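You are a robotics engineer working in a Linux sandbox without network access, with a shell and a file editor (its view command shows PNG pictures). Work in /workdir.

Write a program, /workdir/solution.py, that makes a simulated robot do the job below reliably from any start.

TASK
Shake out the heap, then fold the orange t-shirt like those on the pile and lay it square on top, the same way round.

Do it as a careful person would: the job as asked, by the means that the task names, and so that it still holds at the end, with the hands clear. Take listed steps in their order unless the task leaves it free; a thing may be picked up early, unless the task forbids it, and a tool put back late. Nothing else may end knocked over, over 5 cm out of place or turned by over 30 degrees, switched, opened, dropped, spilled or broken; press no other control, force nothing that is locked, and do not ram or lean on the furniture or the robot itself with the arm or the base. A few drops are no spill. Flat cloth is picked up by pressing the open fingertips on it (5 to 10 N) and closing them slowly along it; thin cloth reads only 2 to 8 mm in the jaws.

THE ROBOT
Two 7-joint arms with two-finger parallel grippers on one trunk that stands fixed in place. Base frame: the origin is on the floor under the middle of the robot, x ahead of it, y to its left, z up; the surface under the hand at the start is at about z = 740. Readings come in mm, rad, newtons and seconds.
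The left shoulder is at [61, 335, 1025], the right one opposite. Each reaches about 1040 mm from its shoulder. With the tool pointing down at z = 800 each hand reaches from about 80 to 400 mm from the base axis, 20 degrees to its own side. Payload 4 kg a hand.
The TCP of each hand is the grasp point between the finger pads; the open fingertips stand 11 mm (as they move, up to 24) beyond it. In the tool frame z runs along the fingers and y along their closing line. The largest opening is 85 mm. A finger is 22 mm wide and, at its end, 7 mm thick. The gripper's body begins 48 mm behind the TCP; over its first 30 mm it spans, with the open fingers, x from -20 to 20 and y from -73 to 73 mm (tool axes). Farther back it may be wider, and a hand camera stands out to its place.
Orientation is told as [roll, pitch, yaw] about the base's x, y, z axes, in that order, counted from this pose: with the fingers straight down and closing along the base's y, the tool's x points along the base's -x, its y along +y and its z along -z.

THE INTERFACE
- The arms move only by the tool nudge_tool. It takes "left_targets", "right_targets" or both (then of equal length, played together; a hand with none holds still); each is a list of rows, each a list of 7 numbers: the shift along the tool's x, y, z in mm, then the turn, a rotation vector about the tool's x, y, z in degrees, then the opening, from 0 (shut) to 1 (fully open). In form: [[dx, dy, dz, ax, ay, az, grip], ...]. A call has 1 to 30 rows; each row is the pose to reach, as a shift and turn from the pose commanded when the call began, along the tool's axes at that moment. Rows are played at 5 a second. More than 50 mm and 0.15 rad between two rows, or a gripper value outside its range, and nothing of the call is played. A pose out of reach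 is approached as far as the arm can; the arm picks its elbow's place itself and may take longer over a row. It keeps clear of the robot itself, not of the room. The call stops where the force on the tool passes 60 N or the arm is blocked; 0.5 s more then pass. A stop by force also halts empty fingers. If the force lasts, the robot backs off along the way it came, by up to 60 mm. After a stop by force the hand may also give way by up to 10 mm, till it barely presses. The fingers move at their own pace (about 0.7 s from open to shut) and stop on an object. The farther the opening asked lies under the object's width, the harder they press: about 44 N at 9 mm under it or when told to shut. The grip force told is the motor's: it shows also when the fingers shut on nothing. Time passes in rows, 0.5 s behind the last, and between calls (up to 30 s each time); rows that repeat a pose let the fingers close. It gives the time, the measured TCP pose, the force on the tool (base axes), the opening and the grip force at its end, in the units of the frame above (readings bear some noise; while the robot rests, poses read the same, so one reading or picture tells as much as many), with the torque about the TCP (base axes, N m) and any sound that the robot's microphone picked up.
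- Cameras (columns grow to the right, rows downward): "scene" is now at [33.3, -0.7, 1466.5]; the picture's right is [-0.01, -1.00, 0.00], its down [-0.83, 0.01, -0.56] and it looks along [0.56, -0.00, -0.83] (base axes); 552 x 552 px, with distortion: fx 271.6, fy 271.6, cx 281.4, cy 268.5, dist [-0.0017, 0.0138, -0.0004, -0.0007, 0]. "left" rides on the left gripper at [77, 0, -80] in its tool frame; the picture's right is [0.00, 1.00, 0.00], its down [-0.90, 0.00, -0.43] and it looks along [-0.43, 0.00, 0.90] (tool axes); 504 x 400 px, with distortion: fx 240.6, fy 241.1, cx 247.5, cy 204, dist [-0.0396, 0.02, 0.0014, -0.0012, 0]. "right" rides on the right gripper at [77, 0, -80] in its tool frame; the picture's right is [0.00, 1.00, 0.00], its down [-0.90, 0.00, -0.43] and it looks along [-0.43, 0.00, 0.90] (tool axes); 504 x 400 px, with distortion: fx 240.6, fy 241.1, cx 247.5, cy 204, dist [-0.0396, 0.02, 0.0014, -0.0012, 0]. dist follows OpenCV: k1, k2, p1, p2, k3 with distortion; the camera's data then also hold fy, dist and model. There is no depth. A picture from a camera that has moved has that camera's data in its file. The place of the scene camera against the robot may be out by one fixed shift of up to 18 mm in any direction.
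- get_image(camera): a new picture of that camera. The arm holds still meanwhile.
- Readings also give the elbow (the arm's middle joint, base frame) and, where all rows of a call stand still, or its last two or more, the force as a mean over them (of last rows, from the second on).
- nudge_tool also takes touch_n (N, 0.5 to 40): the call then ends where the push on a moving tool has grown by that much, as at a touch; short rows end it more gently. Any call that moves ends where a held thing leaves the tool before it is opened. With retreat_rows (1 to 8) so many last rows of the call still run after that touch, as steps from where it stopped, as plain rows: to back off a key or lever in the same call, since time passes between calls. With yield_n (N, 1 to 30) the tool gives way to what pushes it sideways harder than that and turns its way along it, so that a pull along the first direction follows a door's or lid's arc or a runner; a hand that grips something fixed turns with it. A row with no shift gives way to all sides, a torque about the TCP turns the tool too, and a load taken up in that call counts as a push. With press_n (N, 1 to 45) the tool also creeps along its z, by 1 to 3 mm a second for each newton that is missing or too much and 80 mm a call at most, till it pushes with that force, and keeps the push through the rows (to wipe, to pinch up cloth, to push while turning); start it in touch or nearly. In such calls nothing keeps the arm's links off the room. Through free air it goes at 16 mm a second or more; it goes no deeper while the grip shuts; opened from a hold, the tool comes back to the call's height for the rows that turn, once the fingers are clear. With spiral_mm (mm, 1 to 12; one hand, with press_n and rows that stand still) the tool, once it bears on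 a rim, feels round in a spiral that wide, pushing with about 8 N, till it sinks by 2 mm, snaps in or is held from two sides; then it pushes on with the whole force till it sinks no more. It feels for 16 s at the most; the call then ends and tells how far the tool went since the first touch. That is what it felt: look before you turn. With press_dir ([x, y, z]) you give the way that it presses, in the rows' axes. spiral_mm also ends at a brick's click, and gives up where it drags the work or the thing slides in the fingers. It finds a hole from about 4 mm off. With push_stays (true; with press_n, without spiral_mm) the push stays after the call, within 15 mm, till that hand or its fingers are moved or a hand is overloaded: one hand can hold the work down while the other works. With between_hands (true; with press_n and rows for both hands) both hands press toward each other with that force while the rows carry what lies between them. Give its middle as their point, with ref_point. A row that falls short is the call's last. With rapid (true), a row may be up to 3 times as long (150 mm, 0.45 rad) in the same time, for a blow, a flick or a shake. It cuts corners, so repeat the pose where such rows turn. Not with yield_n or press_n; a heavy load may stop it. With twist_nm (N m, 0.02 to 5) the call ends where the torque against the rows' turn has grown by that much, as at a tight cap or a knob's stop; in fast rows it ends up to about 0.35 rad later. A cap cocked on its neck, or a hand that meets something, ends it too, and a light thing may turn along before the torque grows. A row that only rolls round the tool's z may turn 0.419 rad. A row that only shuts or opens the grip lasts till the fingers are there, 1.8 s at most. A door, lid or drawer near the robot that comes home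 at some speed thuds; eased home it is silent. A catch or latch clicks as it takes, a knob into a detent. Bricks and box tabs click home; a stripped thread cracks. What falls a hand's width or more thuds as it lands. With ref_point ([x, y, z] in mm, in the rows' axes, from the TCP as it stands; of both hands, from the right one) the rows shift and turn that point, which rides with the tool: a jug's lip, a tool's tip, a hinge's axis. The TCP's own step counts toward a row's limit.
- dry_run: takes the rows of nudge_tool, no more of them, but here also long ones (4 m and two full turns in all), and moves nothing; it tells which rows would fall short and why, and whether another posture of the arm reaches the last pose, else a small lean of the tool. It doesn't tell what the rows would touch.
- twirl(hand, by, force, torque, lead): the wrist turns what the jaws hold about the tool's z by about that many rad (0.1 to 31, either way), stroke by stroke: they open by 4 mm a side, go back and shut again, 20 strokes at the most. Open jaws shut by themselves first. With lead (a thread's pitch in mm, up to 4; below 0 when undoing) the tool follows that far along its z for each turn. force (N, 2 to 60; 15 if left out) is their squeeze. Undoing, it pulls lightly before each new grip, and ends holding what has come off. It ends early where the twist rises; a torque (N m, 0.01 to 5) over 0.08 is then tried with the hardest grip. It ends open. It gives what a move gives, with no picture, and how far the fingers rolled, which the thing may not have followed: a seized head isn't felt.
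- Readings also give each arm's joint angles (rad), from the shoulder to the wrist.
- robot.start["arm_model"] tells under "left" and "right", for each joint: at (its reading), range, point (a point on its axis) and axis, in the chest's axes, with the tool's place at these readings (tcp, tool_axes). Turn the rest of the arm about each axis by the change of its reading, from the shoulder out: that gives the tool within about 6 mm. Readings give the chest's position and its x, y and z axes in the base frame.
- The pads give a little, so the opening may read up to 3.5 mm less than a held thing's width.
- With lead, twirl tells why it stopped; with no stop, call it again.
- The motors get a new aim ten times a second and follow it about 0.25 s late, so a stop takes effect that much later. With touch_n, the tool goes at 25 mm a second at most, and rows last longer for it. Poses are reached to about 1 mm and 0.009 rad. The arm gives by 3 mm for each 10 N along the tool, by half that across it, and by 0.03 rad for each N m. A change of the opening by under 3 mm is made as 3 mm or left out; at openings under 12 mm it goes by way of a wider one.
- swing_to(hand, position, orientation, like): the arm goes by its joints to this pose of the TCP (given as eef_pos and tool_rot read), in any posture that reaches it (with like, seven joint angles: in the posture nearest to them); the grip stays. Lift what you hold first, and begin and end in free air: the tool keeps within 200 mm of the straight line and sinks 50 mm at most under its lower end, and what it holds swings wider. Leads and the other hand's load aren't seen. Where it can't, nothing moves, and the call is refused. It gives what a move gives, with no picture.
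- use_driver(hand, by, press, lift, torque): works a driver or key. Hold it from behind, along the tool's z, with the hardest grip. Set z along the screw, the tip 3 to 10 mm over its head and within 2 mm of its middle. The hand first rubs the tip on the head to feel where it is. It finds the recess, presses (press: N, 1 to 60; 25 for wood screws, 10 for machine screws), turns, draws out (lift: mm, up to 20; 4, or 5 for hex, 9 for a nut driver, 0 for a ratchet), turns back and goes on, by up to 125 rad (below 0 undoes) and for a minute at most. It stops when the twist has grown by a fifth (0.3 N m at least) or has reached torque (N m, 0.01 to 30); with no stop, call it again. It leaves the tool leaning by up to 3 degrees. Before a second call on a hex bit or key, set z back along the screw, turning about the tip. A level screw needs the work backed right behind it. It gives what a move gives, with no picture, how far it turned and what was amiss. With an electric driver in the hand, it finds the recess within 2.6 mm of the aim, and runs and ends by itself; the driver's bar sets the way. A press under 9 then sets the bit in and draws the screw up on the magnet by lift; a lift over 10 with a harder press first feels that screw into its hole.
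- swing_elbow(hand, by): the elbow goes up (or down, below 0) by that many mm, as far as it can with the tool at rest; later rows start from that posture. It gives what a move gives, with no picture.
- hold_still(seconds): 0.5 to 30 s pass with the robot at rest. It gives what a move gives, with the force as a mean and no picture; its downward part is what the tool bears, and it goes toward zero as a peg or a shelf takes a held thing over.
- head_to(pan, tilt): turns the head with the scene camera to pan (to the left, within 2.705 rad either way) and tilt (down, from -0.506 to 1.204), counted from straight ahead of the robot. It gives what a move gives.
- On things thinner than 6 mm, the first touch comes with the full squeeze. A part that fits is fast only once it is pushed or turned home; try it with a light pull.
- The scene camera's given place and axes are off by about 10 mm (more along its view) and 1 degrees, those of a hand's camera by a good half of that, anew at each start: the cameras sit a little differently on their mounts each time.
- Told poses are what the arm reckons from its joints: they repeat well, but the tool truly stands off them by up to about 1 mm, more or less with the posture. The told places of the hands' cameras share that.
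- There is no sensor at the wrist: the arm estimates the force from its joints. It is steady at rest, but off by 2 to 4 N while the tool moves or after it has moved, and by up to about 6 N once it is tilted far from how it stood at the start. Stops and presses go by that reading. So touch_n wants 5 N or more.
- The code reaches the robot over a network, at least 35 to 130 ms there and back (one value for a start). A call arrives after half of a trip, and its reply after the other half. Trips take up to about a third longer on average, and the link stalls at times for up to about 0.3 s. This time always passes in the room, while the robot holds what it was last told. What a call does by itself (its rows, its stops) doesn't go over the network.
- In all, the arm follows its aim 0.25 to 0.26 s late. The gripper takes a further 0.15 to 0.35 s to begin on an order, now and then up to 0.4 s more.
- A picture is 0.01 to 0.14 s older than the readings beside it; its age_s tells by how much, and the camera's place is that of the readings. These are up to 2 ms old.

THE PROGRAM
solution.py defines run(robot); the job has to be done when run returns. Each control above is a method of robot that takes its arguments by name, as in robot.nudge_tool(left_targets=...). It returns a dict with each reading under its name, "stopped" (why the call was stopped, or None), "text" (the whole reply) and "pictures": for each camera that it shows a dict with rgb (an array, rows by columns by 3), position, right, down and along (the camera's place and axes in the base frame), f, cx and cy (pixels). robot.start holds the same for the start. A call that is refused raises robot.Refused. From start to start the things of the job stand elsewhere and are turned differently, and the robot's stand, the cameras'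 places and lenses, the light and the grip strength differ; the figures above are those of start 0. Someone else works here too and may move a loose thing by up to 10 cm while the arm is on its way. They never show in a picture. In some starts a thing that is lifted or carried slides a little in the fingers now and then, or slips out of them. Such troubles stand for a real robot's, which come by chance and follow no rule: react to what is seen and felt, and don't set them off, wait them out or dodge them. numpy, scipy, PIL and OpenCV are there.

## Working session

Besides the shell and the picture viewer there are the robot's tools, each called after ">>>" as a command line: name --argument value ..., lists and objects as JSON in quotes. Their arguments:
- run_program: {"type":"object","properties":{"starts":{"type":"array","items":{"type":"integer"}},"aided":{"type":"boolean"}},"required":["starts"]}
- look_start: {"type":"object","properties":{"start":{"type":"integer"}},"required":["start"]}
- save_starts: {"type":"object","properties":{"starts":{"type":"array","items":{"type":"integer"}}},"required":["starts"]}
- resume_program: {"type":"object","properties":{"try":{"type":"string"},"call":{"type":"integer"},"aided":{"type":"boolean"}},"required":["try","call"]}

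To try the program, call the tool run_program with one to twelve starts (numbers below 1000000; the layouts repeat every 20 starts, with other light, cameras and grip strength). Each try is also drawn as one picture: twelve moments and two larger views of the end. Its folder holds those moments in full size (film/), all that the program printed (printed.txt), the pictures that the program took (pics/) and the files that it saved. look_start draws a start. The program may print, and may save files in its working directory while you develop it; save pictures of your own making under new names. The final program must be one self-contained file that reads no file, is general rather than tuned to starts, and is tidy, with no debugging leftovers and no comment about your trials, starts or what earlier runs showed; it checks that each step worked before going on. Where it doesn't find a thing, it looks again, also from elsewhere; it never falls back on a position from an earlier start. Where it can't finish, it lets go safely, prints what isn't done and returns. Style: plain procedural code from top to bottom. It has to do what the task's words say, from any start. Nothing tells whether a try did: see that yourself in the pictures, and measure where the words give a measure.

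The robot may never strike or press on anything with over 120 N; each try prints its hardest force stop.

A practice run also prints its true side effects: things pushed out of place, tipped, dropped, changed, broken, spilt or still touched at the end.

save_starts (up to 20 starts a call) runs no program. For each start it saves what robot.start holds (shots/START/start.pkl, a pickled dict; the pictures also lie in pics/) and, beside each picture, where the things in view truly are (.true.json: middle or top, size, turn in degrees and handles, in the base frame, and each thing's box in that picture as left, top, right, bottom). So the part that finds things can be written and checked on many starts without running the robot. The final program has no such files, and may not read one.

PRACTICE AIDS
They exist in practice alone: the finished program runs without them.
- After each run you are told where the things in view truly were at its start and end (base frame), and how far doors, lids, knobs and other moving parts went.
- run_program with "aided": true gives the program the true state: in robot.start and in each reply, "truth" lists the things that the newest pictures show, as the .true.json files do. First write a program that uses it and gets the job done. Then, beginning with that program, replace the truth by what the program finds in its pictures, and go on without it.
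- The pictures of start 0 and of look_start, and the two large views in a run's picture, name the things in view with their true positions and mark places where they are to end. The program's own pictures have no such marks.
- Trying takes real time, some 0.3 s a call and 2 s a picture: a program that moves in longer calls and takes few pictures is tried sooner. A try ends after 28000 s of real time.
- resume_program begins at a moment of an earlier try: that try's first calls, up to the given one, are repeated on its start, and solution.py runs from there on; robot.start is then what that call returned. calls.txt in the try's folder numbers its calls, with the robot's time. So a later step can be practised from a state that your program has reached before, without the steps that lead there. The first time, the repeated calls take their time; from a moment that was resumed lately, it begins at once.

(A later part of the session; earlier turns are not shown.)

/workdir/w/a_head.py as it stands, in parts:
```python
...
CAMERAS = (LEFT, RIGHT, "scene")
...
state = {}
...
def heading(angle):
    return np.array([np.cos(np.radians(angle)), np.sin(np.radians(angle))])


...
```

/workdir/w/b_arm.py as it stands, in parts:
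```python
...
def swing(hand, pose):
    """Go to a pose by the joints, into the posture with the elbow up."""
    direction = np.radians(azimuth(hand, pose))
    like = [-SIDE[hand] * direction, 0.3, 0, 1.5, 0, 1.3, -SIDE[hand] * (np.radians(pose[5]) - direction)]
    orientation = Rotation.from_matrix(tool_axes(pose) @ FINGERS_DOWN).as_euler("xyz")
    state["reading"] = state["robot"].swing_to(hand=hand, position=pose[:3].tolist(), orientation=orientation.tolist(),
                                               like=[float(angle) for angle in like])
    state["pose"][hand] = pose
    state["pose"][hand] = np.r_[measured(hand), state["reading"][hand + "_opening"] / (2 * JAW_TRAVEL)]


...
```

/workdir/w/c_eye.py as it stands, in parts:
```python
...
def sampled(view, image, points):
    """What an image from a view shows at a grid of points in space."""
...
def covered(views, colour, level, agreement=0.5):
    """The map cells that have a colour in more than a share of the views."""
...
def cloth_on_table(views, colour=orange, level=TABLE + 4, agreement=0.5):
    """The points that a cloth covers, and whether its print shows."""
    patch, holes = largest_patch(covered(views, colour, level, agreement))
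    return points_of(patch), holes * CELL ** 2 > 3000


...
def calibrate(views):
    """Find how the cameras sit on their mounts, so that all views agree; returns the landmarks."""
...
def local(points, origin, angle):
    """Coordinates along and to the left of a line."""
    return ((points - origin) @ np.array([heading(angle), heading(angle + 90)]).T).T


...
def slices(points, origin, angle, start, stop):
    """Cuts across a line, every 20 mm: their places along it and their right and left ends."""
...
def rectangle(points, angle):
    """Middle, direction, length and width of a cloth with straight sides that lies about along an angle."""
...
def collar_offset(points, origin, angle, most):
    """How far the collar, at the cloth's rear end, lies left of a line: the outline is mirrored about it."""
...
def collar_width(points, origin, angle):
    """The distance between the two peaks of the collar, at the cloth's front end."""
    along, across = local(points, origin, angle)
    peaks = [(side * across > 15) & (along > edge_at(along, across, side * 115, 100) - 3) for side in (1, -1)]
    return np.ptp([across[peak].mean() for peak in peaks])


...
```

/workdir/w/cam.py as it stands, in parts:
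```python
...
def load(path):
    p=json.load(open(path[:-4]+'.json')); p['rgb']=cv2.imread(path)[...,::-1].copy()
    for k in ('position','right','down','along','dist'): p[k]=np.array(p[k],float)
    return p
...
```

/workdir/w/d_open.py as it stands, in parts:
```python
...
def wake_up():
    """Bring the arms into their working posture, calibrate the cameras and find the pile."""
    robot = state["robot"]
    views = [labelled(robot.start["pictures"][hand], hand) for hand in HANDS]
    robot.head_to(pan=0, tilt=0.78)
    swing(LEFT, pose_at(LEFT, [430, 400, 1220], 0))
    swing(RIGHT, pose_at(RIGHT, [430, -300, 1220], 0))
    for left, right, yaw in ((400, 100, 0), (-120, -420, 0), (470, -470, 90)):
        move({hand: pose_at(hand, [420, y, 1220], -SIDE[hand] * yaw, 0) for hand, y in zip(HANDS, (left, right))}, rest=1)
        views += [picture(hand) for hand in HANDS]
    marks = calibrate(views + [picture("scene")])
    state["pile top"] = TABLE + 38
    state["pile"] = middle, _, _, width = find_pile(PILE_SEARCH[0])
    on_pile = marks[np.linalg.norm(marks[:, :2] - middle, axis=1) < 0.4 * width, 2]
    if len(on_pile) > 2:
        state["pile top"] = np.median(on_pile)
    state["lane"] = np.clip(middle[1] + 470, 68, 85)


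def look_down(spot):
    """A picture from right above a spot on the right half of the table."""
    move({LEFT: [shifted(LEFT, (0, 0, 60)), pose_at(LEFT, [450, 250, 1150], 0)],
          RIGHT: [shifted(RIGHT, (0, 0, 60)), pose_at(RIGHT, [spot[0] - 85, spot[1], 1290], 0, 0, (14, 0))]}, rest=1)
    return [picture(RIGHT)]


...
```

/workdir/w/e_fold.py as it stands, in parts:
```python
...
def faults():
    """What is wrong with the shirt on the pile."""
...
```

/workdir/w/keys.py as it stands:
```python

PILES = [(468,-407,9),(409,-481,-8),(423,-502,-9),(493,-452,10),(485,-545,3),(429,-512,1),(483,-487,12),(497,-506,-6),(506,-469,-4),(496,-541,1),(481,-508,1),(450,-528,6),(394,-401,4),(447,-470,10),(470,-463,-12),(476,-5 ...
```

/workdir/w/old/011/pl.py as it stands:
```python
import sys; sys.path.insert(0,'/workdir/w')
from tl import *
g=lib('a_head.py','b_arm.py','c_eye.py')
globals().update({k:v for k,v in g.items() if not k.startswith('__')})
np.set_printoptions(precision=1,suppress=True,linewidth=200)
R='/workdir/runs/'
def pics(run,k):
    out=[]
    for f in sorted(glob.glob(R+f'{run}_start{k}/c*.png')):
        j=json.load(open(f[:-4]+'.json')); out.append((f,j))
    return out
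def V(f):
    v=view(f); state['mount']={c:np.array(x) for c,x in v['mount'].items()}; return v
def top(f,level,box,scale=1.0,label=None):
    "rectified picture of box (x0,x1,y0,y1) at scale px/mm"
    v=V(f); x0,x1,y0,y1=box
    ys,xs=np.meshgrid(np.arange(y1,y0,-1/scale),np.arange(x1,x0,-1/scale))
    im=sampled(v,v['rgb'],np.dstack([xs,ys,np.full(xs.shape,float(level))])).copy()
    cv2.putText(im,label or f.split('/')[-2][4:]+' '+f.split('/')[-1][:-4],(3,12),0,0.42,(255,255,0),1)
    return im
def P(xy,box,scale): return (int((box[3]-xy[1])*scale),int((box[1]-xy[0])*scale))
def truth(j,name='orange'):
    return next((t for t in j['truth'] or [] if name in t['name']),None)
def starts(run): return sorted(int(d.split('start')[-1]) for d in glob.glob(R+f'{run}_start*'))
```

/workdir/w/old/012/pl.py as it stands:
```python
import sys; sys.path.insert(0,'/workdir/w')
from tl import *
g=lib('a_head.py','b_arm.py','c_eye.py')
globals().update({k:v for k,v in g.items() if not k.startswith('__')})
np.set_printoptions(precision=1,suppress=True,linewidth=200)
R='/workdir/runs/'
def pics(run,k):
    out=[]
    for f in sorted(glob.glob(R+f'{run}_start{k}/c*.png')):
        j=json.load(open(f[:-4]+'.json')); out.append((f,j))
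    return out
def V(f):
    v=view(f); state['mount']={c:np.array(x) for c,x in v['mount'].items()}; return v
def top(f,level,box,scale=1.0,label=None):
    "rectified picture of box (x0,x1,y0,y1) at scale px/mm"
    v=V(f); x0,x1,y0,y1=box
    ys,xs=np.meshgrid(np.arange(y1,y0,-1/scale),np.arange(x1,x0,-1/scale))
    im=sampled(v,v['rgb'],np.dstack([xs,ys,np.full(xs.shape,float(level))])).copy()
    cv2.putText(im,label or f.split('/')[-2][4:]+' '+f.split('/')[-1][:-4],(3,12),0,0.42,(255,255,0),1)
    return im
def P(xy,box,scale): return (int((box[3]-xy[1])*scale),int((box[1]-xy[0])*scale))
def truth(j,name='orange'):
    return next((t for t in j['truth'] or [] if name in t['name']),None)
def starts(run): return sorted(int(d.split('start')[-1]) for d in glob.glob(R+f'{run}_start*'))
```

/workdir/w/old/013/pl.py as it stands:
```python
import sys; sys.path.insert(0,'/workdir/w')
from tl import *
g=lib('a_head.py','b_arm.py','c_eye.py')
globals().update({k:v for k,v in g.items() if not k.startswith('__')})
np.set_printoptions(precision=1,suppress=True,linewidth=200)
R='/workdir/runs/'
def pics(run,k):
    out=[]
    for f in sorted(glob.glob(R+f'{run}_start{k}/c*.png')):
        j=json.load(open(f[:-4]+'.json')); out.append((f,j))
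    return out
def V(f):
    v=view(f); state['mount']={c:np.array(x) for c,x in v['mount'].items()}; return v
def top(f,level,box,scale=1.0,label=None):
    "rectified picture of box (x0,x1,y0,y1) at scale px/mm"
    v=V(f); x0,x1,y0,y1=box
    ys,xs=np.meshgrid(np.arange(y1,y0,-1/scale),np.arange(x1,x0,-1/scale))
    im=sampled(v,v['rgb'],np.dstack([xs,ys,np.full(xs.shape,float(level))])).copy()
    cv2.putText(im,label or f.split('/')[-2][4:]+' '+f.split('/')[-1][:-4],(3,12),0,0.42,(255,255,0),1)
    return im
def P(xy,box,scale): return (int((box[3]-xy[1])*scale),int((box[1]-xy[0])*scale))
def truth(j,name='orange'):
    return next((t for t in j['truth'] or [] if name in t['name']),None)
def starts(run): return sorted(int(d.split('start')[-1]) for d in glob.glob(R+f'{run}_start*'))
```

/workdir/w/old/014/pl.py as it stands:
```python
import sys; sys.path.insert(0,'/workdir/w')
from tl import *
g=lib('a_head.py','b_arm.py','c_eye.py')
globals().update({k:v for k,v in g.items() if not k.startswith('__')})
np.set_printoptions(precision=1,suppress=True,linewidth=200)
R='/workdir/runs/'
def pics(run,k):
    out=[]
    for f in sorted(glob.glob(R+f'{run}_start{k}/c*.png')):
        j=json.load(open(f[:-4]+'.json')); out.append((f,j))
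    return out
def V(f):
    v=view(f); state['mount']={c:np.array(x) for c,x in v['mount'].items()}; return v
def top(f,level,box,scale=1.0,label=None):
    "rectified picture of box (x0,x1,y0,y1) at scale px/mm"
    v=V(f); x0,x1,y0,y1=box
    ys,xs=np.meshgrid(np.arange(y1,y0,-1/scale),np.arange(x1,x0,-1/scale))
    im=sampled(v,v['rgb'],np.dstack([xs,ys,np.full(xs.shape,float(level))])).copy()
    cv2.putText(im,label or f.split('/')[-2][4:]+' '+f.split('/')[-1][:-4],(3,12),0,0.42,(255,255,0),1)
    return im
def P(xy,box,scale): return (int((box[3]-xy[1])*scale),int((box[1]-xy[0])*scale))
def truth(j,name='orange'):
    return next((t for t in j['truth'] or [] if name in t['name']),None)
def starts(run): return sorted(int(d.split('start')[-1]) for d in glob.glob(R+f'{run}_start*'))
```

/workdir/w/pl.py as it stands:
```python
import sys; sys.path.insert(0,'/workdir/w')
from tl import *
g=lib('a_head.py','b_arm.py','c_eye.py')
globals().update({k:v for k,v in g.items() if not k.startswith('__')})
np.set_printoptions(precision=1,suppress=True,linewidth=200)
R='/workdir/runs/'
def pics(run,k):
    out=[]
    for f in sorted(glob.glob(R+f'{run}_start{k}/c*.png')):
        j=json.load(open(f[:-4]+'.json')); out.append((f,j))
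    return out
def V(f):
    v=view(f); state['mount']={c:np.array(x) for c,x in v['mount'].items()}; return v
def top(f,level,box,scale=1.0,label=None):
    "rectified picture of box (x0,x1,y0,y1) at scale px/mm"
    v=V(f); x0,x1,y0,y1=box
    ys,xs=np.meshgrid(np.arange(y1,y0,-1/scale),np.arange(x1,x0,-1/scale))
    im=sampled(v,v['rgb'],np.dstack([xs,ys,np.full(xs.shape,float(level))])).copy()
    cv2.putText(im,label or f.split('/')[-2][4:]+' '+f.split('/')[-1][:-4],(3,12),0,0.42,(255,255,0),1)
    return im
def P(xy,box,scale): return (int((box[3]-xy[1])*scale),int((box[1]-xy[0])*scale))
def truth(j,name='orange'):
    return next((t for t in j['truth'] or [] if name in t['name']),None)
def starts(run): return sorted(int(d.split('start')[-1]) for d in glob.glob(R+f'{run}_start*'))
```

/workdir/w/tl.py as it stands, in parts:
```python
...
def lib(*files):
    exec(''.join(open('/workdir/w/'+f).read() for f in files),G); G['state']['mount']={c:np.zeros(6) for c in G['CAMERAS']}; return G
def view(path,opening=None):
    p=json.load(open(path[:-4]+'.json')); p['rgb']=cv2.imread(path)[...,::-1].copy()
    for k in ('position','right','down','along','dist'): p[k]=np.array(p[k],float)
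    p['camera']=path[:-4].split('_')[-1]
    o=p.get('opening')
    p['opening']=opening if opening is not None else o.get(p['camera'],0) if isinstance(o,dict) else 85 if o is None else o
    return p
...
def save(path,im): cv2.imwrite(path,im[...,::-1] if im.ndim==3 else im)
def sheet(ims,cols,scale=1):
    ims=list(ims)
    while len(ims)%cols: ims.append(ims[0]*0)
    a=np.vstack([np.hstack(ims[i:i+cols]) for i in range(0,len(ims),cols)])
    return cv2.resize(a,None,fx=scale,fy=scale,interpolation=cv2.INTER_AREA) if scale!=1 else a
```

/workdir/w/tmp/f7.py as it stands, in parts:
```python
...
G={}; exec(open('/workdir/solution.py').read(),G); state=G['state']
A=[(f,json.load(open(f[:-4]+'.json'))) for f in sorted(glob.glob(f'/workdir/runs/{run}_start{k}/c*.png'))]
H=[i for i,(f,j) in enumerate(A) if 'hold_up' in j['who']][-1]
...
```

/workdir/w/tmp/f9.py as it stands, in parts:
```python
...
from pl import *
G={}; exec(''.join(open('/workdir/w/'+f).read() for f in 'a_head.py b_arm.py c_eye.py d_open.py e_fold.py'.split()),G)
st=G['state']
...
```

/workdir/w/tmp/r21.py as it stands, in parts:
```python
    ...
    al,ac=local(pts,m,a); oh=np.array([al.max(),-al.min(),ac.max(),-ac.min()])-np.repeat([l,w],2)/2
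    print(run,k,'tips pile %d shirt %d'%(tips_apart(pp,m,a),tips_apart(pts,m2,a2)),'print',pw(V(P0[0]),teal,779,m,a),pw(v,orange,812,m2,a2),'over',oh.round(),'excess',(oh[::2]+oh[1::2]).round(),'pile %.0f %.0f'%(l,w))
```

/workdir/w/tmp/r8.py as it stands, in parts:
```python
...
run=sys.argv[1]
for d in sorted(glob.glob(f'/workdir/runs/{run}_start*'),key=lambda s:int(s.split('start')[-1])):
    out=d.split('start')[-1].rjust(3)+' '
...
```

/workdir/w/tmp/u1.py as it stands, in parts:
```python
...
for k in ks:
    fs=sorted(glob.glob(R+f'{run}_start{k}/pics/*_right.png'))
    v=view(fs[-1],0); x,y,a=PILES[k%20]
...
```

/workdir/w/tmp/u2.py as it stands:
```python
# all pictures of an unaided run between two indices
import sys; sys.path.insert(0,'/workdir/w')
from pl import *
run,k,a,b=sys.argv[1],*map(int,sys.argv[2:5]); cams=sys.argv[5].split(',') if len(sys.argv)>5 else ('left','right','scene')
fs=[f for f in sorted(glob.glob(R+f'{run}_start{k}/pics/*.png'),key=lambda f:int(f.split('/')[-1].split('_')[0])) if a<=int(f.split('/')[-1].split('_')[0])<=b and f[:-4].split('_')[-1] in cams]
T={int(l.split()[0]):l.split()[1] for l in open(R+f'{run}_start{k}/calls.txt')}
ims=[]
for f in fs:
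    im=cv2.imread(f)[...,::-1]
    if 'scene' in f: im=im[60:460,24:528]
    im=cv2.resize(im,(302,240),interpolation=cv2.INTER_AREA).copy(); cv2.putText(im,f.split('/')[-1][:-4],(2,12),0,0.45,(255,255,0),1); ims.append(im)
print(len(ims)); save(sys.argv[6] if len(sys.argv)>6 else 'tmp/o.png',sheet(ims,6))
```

View /workdir/w/tmp/o.png

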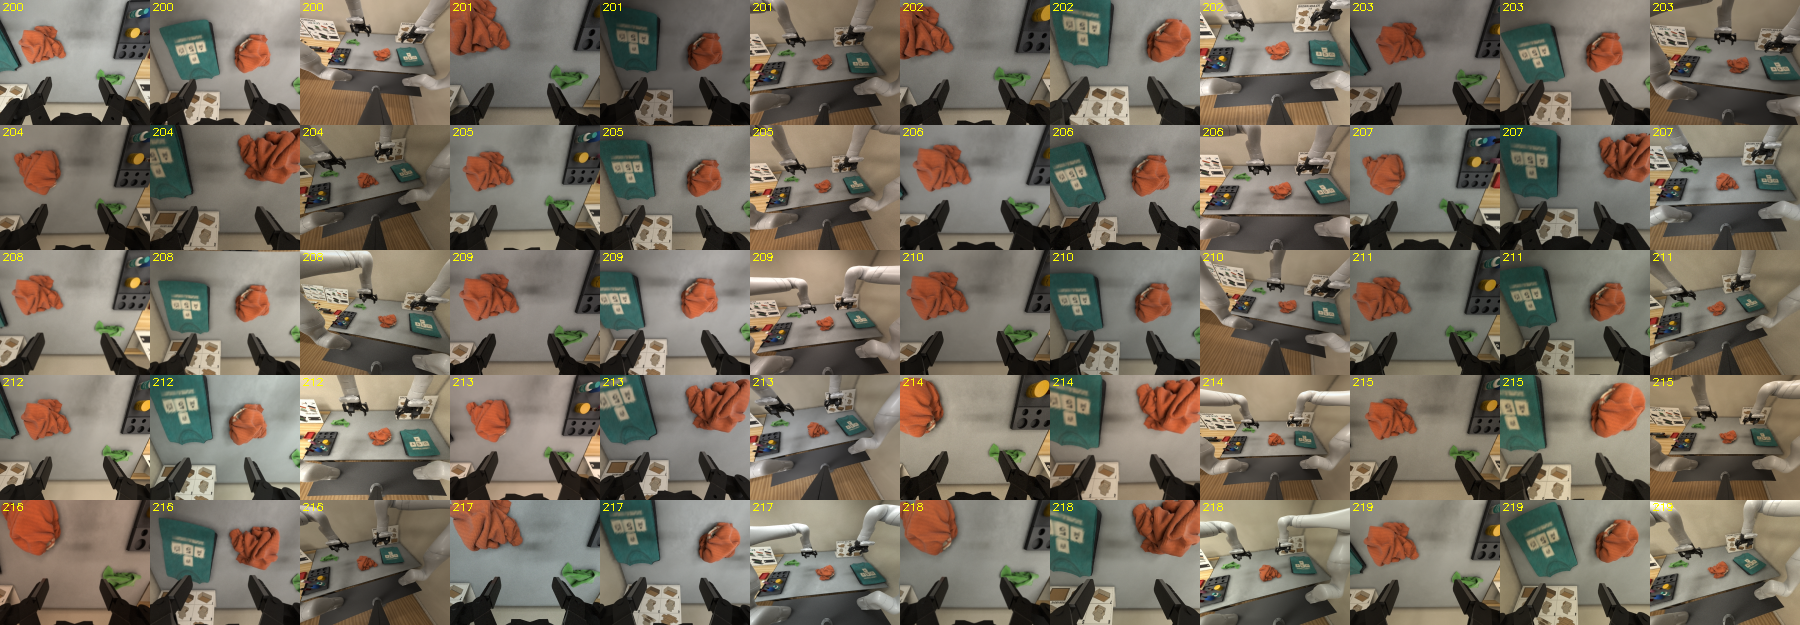

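View /workdir/w/tmp/o1.png

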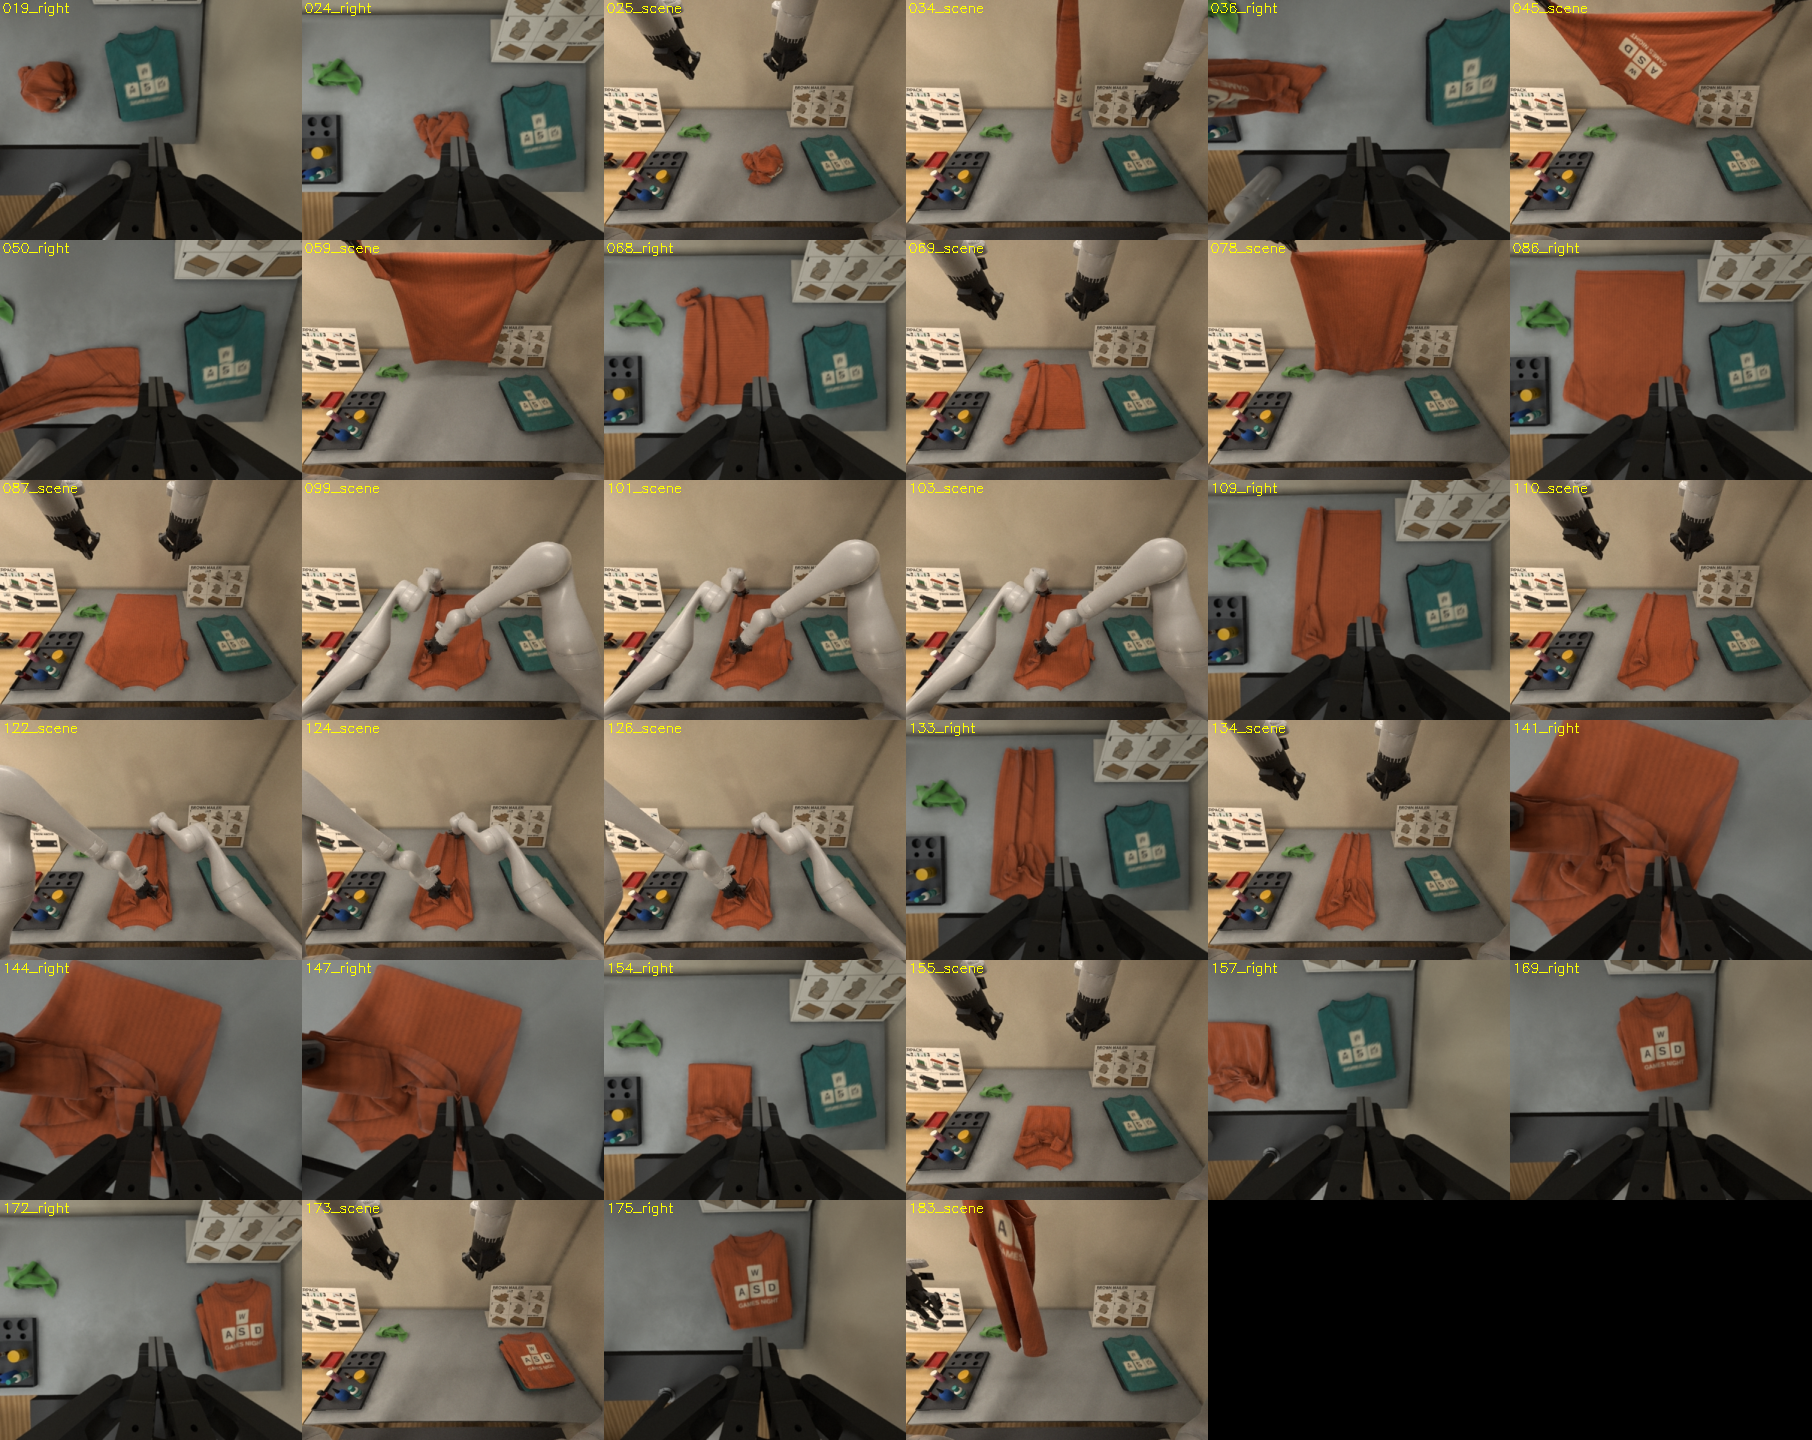

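```bash
cd /workdir/w; cat > ul.py <<'E'
"tools for unaided runs"
import sys; sys.path.insert(0,'/workdir/w')
from tl import *
import pickle
g=lib('a_head.py','b_arm.py','c_eye.py','d_open.py','e_fold.py')
globals().update({k:v for k,v in g.items() if not k.startswith('__')})
from keys import PILES
np.set_printoptions(precision=1,suppress=True,linewidth=200)
R='/workdir/runs/'
def starts(run): return sorted(int(d.split('start')[-1]) for d in glob.glob(R+f'{run}_start*'))
def num(f): return int(f.split('/')[-1].split('_')[0])
def files(run,k): return sorted(glob.glob(R+f'{run}_start{k}/pics/*.png'),key=num)
def calibrated(run,k):
    fs=files(run,k); c=f'/workdir/w/tmp/cal_{run}_{k}.pkl'
    vs=[view(f,85 if num(f)==0 else 0) for f in fs[:10] if not f.endswith('000_scene.png')]
    state['mount']={c:np.zeros(6) for c in CAMERAS}
    if 'balance' in g:
        state['gain']={c:np.ones(3) for c in CAMERAS}; balance(vs)
    if os.path.exists(c): state['mount'],state['marks']=pickle.load(open(c,'rb'))
    else:
        state['marks']=calibrate(vs); pickle.dump((state['mount'],state['marks']),open(c,'wb'))
    return fs
def downs(fs):
    "look_down pictures"
    out=[]
    for f in fs:
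        if f.endswith('right.png'):
            j=json.load(open(f[:-4]+'.json'))
            if j['position'][2]>1320 and j['position'][1]<-300 and j['along'][0]<-0.1 and num(f)>16 and not os.path.exists(f.replace('%03d_right'%num(f),'%03d_left'%(num(f)-1))): out.append(f)
    return out
def rect(v,x,y,a,level,half=(255,215),s=1):
    ac,al=np.meshgrid(np.arange(half[1],-half[1],-1/s),np.arange(half[0],-half[0],-1/s))
    P=np.dstack([x+al*heading(a)[0]+ac*heading(a+90)[0], y+al*heading(a)[1]+ac*heading(a+90)[1], np.full(al.shape,float(level))])
    return sampled(v,v['rgb'],P).copy()
def surveys(fs):
    N={num(f):f for f in fs}
    return [[N[n-2],N[n-1],N[n]] for n,f in N.items() if n>20 and 'scene' in f and 'right' in N.get(n-1,'') and 'left' in N.get(n-2,'')]
E
cat > tmp/u3.py <<'E'
import sys; sys.path.insert(0,'/workdir/w')
from ul import *
run=sys.argv[1]; ims=[]
for k in [int(k) for k in sys.argv[2:]] or starts(run):
    fs=calibrated(run,k); D=downs(fs); state['pile top']=779
    lastteal=None
    for f in D:
        v=view(f,0)
        if covered([v],teal,779).sum()*4>60000:
            state['pile']=rectangle(cloth_on_table([v],teal,779)[0],0); lastteal=f; continue
        if not lastteal: continue
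        lastteal=None
        g['look_down']=lambda s:[v]
        m,a,l,w=state['pile']
        pts,_=cloth_on_table([v],level=799); m2,a2,l2,w2=rectangle(pts,a)
        al,ac=local(pts,m,a); oh=np.array([al.max(),-al.min(),ac.max(),-ac.min()])-np.repeat([l,w],2)/2
        al,ac=local(pts,m2,a2); _,r,lf=slices(pts,m2,a2,al.min()+30,al.max()-45)
        print(k,num(f),'pile %.0f %.0f'%(l,w),'over',oh.round(),'excess',(oh[::2]+oh[1::2]).round(),'ang %.1f'%(a2-a),'collar off %d w %.0f'%(collar_offset(pts,m2,a2+180,34),collar_width(pts,m2,a2)),'poke %.0f %.0f'%(ac.max()-np.median(lf),np.median(r)-ac.min()),faults())
        im=rect(v,*m,a,799,(230,190)); cv2.rectangle(im,(190-int(w/2),230-int(l/2)),(190+int(w/2),230+int(l/2)),(255,255,0),1)
        cv2.putText(im,f'{k} {num(f)}',(3,14),0,0.5,(255,255,0),1); ims.append(im)
save('tmp/o1.png',sheet(ims,5))
E
python3 tmp/u3.py 015
```

```text
80 206 pile 355 272 over [11.  7. 15.  5.] excess [18. 21.] ang 1.6 collar off -2 w 141 poke 11 6 []
81 173 pile 353 273 over [12.  4.  2.  8.] excess [16. 10.] ang 1.0 collar off -4 w 146 poke 4 9 []
82 174 pile 351 271 over [11.  7. 11. 13.] excess [18. 24.] ang -0.9 collar off -2 w 140 poke 8 8 []
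83 169 pile 351 272 over [ 9.  1. 18.  8.] excess [10. 27.] ang 2.1 collar off 26 w 128 poke 8 5 ['its collar is not in the middle', 'it is not the size of the pile']
83 306 pile 351 271 over [9. 3. 6. 7.] excess [12. 14.] ang 1.0 collar off 8 w 141 poke 8 3 []
84 302 pile 350 269 over [12.  6. -1. 17.] excess [18. 16.] ang -0.6 collar off -10 w 140 poke 4 6 []
85 165 pile 347 268 over [11.  1. 22. 27.] excess [13. 48.] ang -4.4 collar off 8 w 145 poke 29 16 ['it is not the size of the pile', 'it does not lie square on the pile', 'a part of it sticks out']
85 569 pile 348 268 over [6. 5. 4. 9.] excess [11. 12.] ang -1.3 collar off 4 w 140 poke 6 4 []
87 160 pile 347 266 over [ 5. -1. -3. 11.] excess [4. 8.] ang -0.7 collar off 2 w 140 poke 3 6 []
88 169 pile 351 271 over [ 8.  2. -1.  1.] excess [10.  0.] ang -0.0 collar off -4 w 141 poke 1 3 []
89 174 pile 350 270 over [11. -8.  5. 19.] excess [ 3. 24.] ang -0.1 collar off -6 w 130 poke 6 12 []
90 172 pile 346 266 over [10. -6.  4. 27.] excess [ 4. 31.] ang -3.0 collar off -20 w 98 poke 7 14 ['its collar is crumpled', 'it is not the size of the pile', 'it does not lie square on the pile']
90 331 pile 347 266 over [12. -2.  6.  2.] excess [10.  8.] ang 0.9 collar off -4 w 143 poke 4 5 []
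91 173 pile 351 271 over [10.  4.  5. 13.] excess [13. 18.] ang 0.6 collar off -2 w 141 poke 1 5 []
```

View /workdir/w/tmp/o1.png

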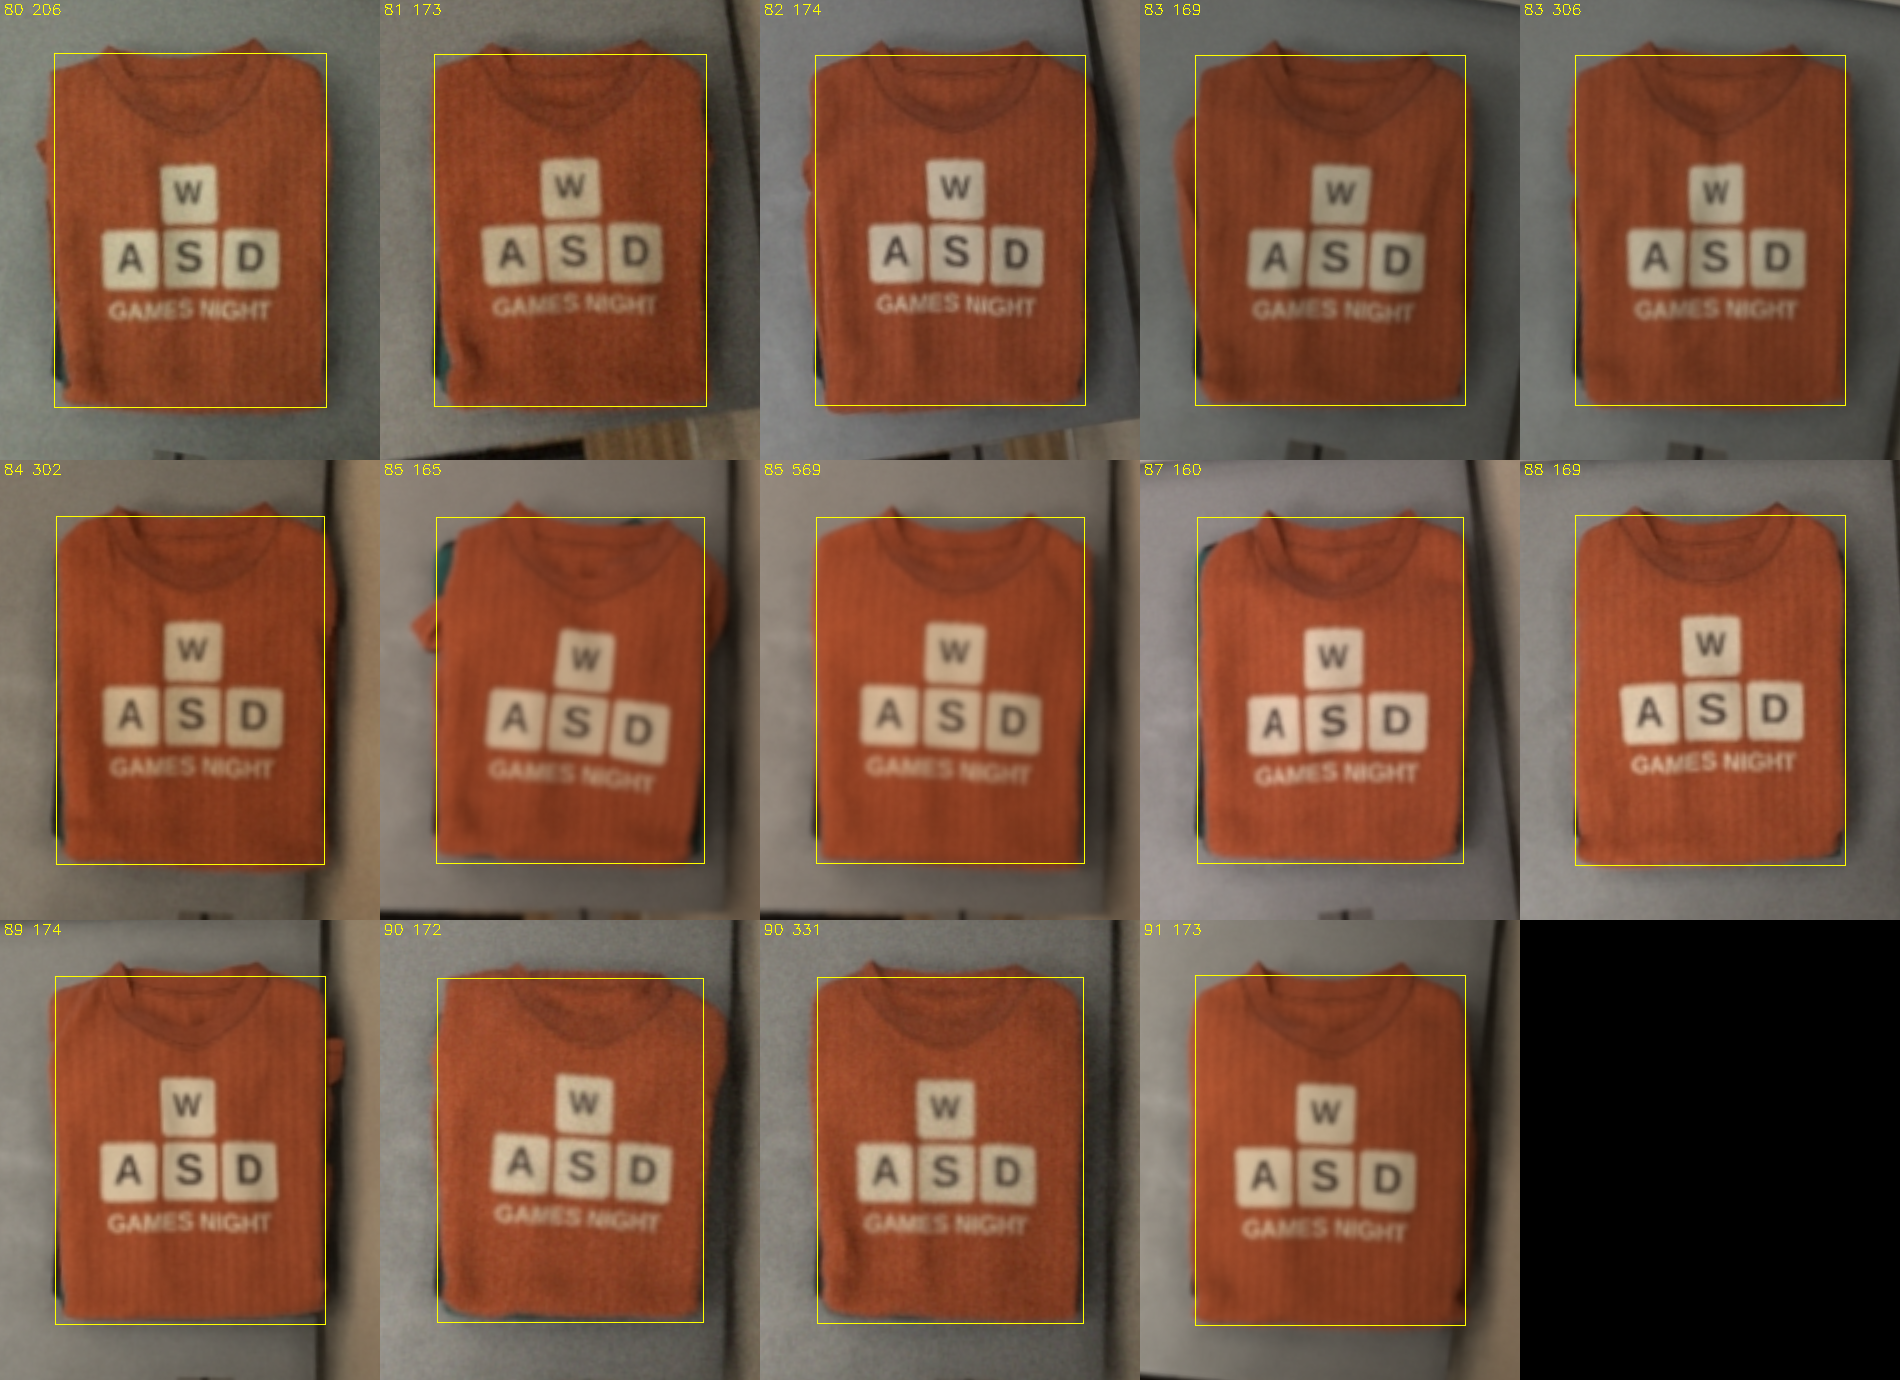

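```bash
cd /workdir/w; python3 tmp/u2.py 015 85 166 480 scene tmp/o1.png; python3 tmp/u2.py 015 84 60 215 scene,right tmp/o.png; grep -v -E "s (nudge_tool|get_image)$" ../runs/015_start85/calls.txt | head -30
```

```text
41
30
1 1.2 s head_to
2 8.5 s swing_to
3 16.4 s swing_to
19 42.3 s swing_to
28 62.8 s swing_to
54 122.8 s swing_to
143 277.7 s swing_to
168 335.1 s swing_to
289 604.5 s swing_to
327 691.5 s swing_to
439 944.3 s swing_to
454 978.4 s swing_to
490 1043.1 s swing_to
507 1072.3 s swing_to
```

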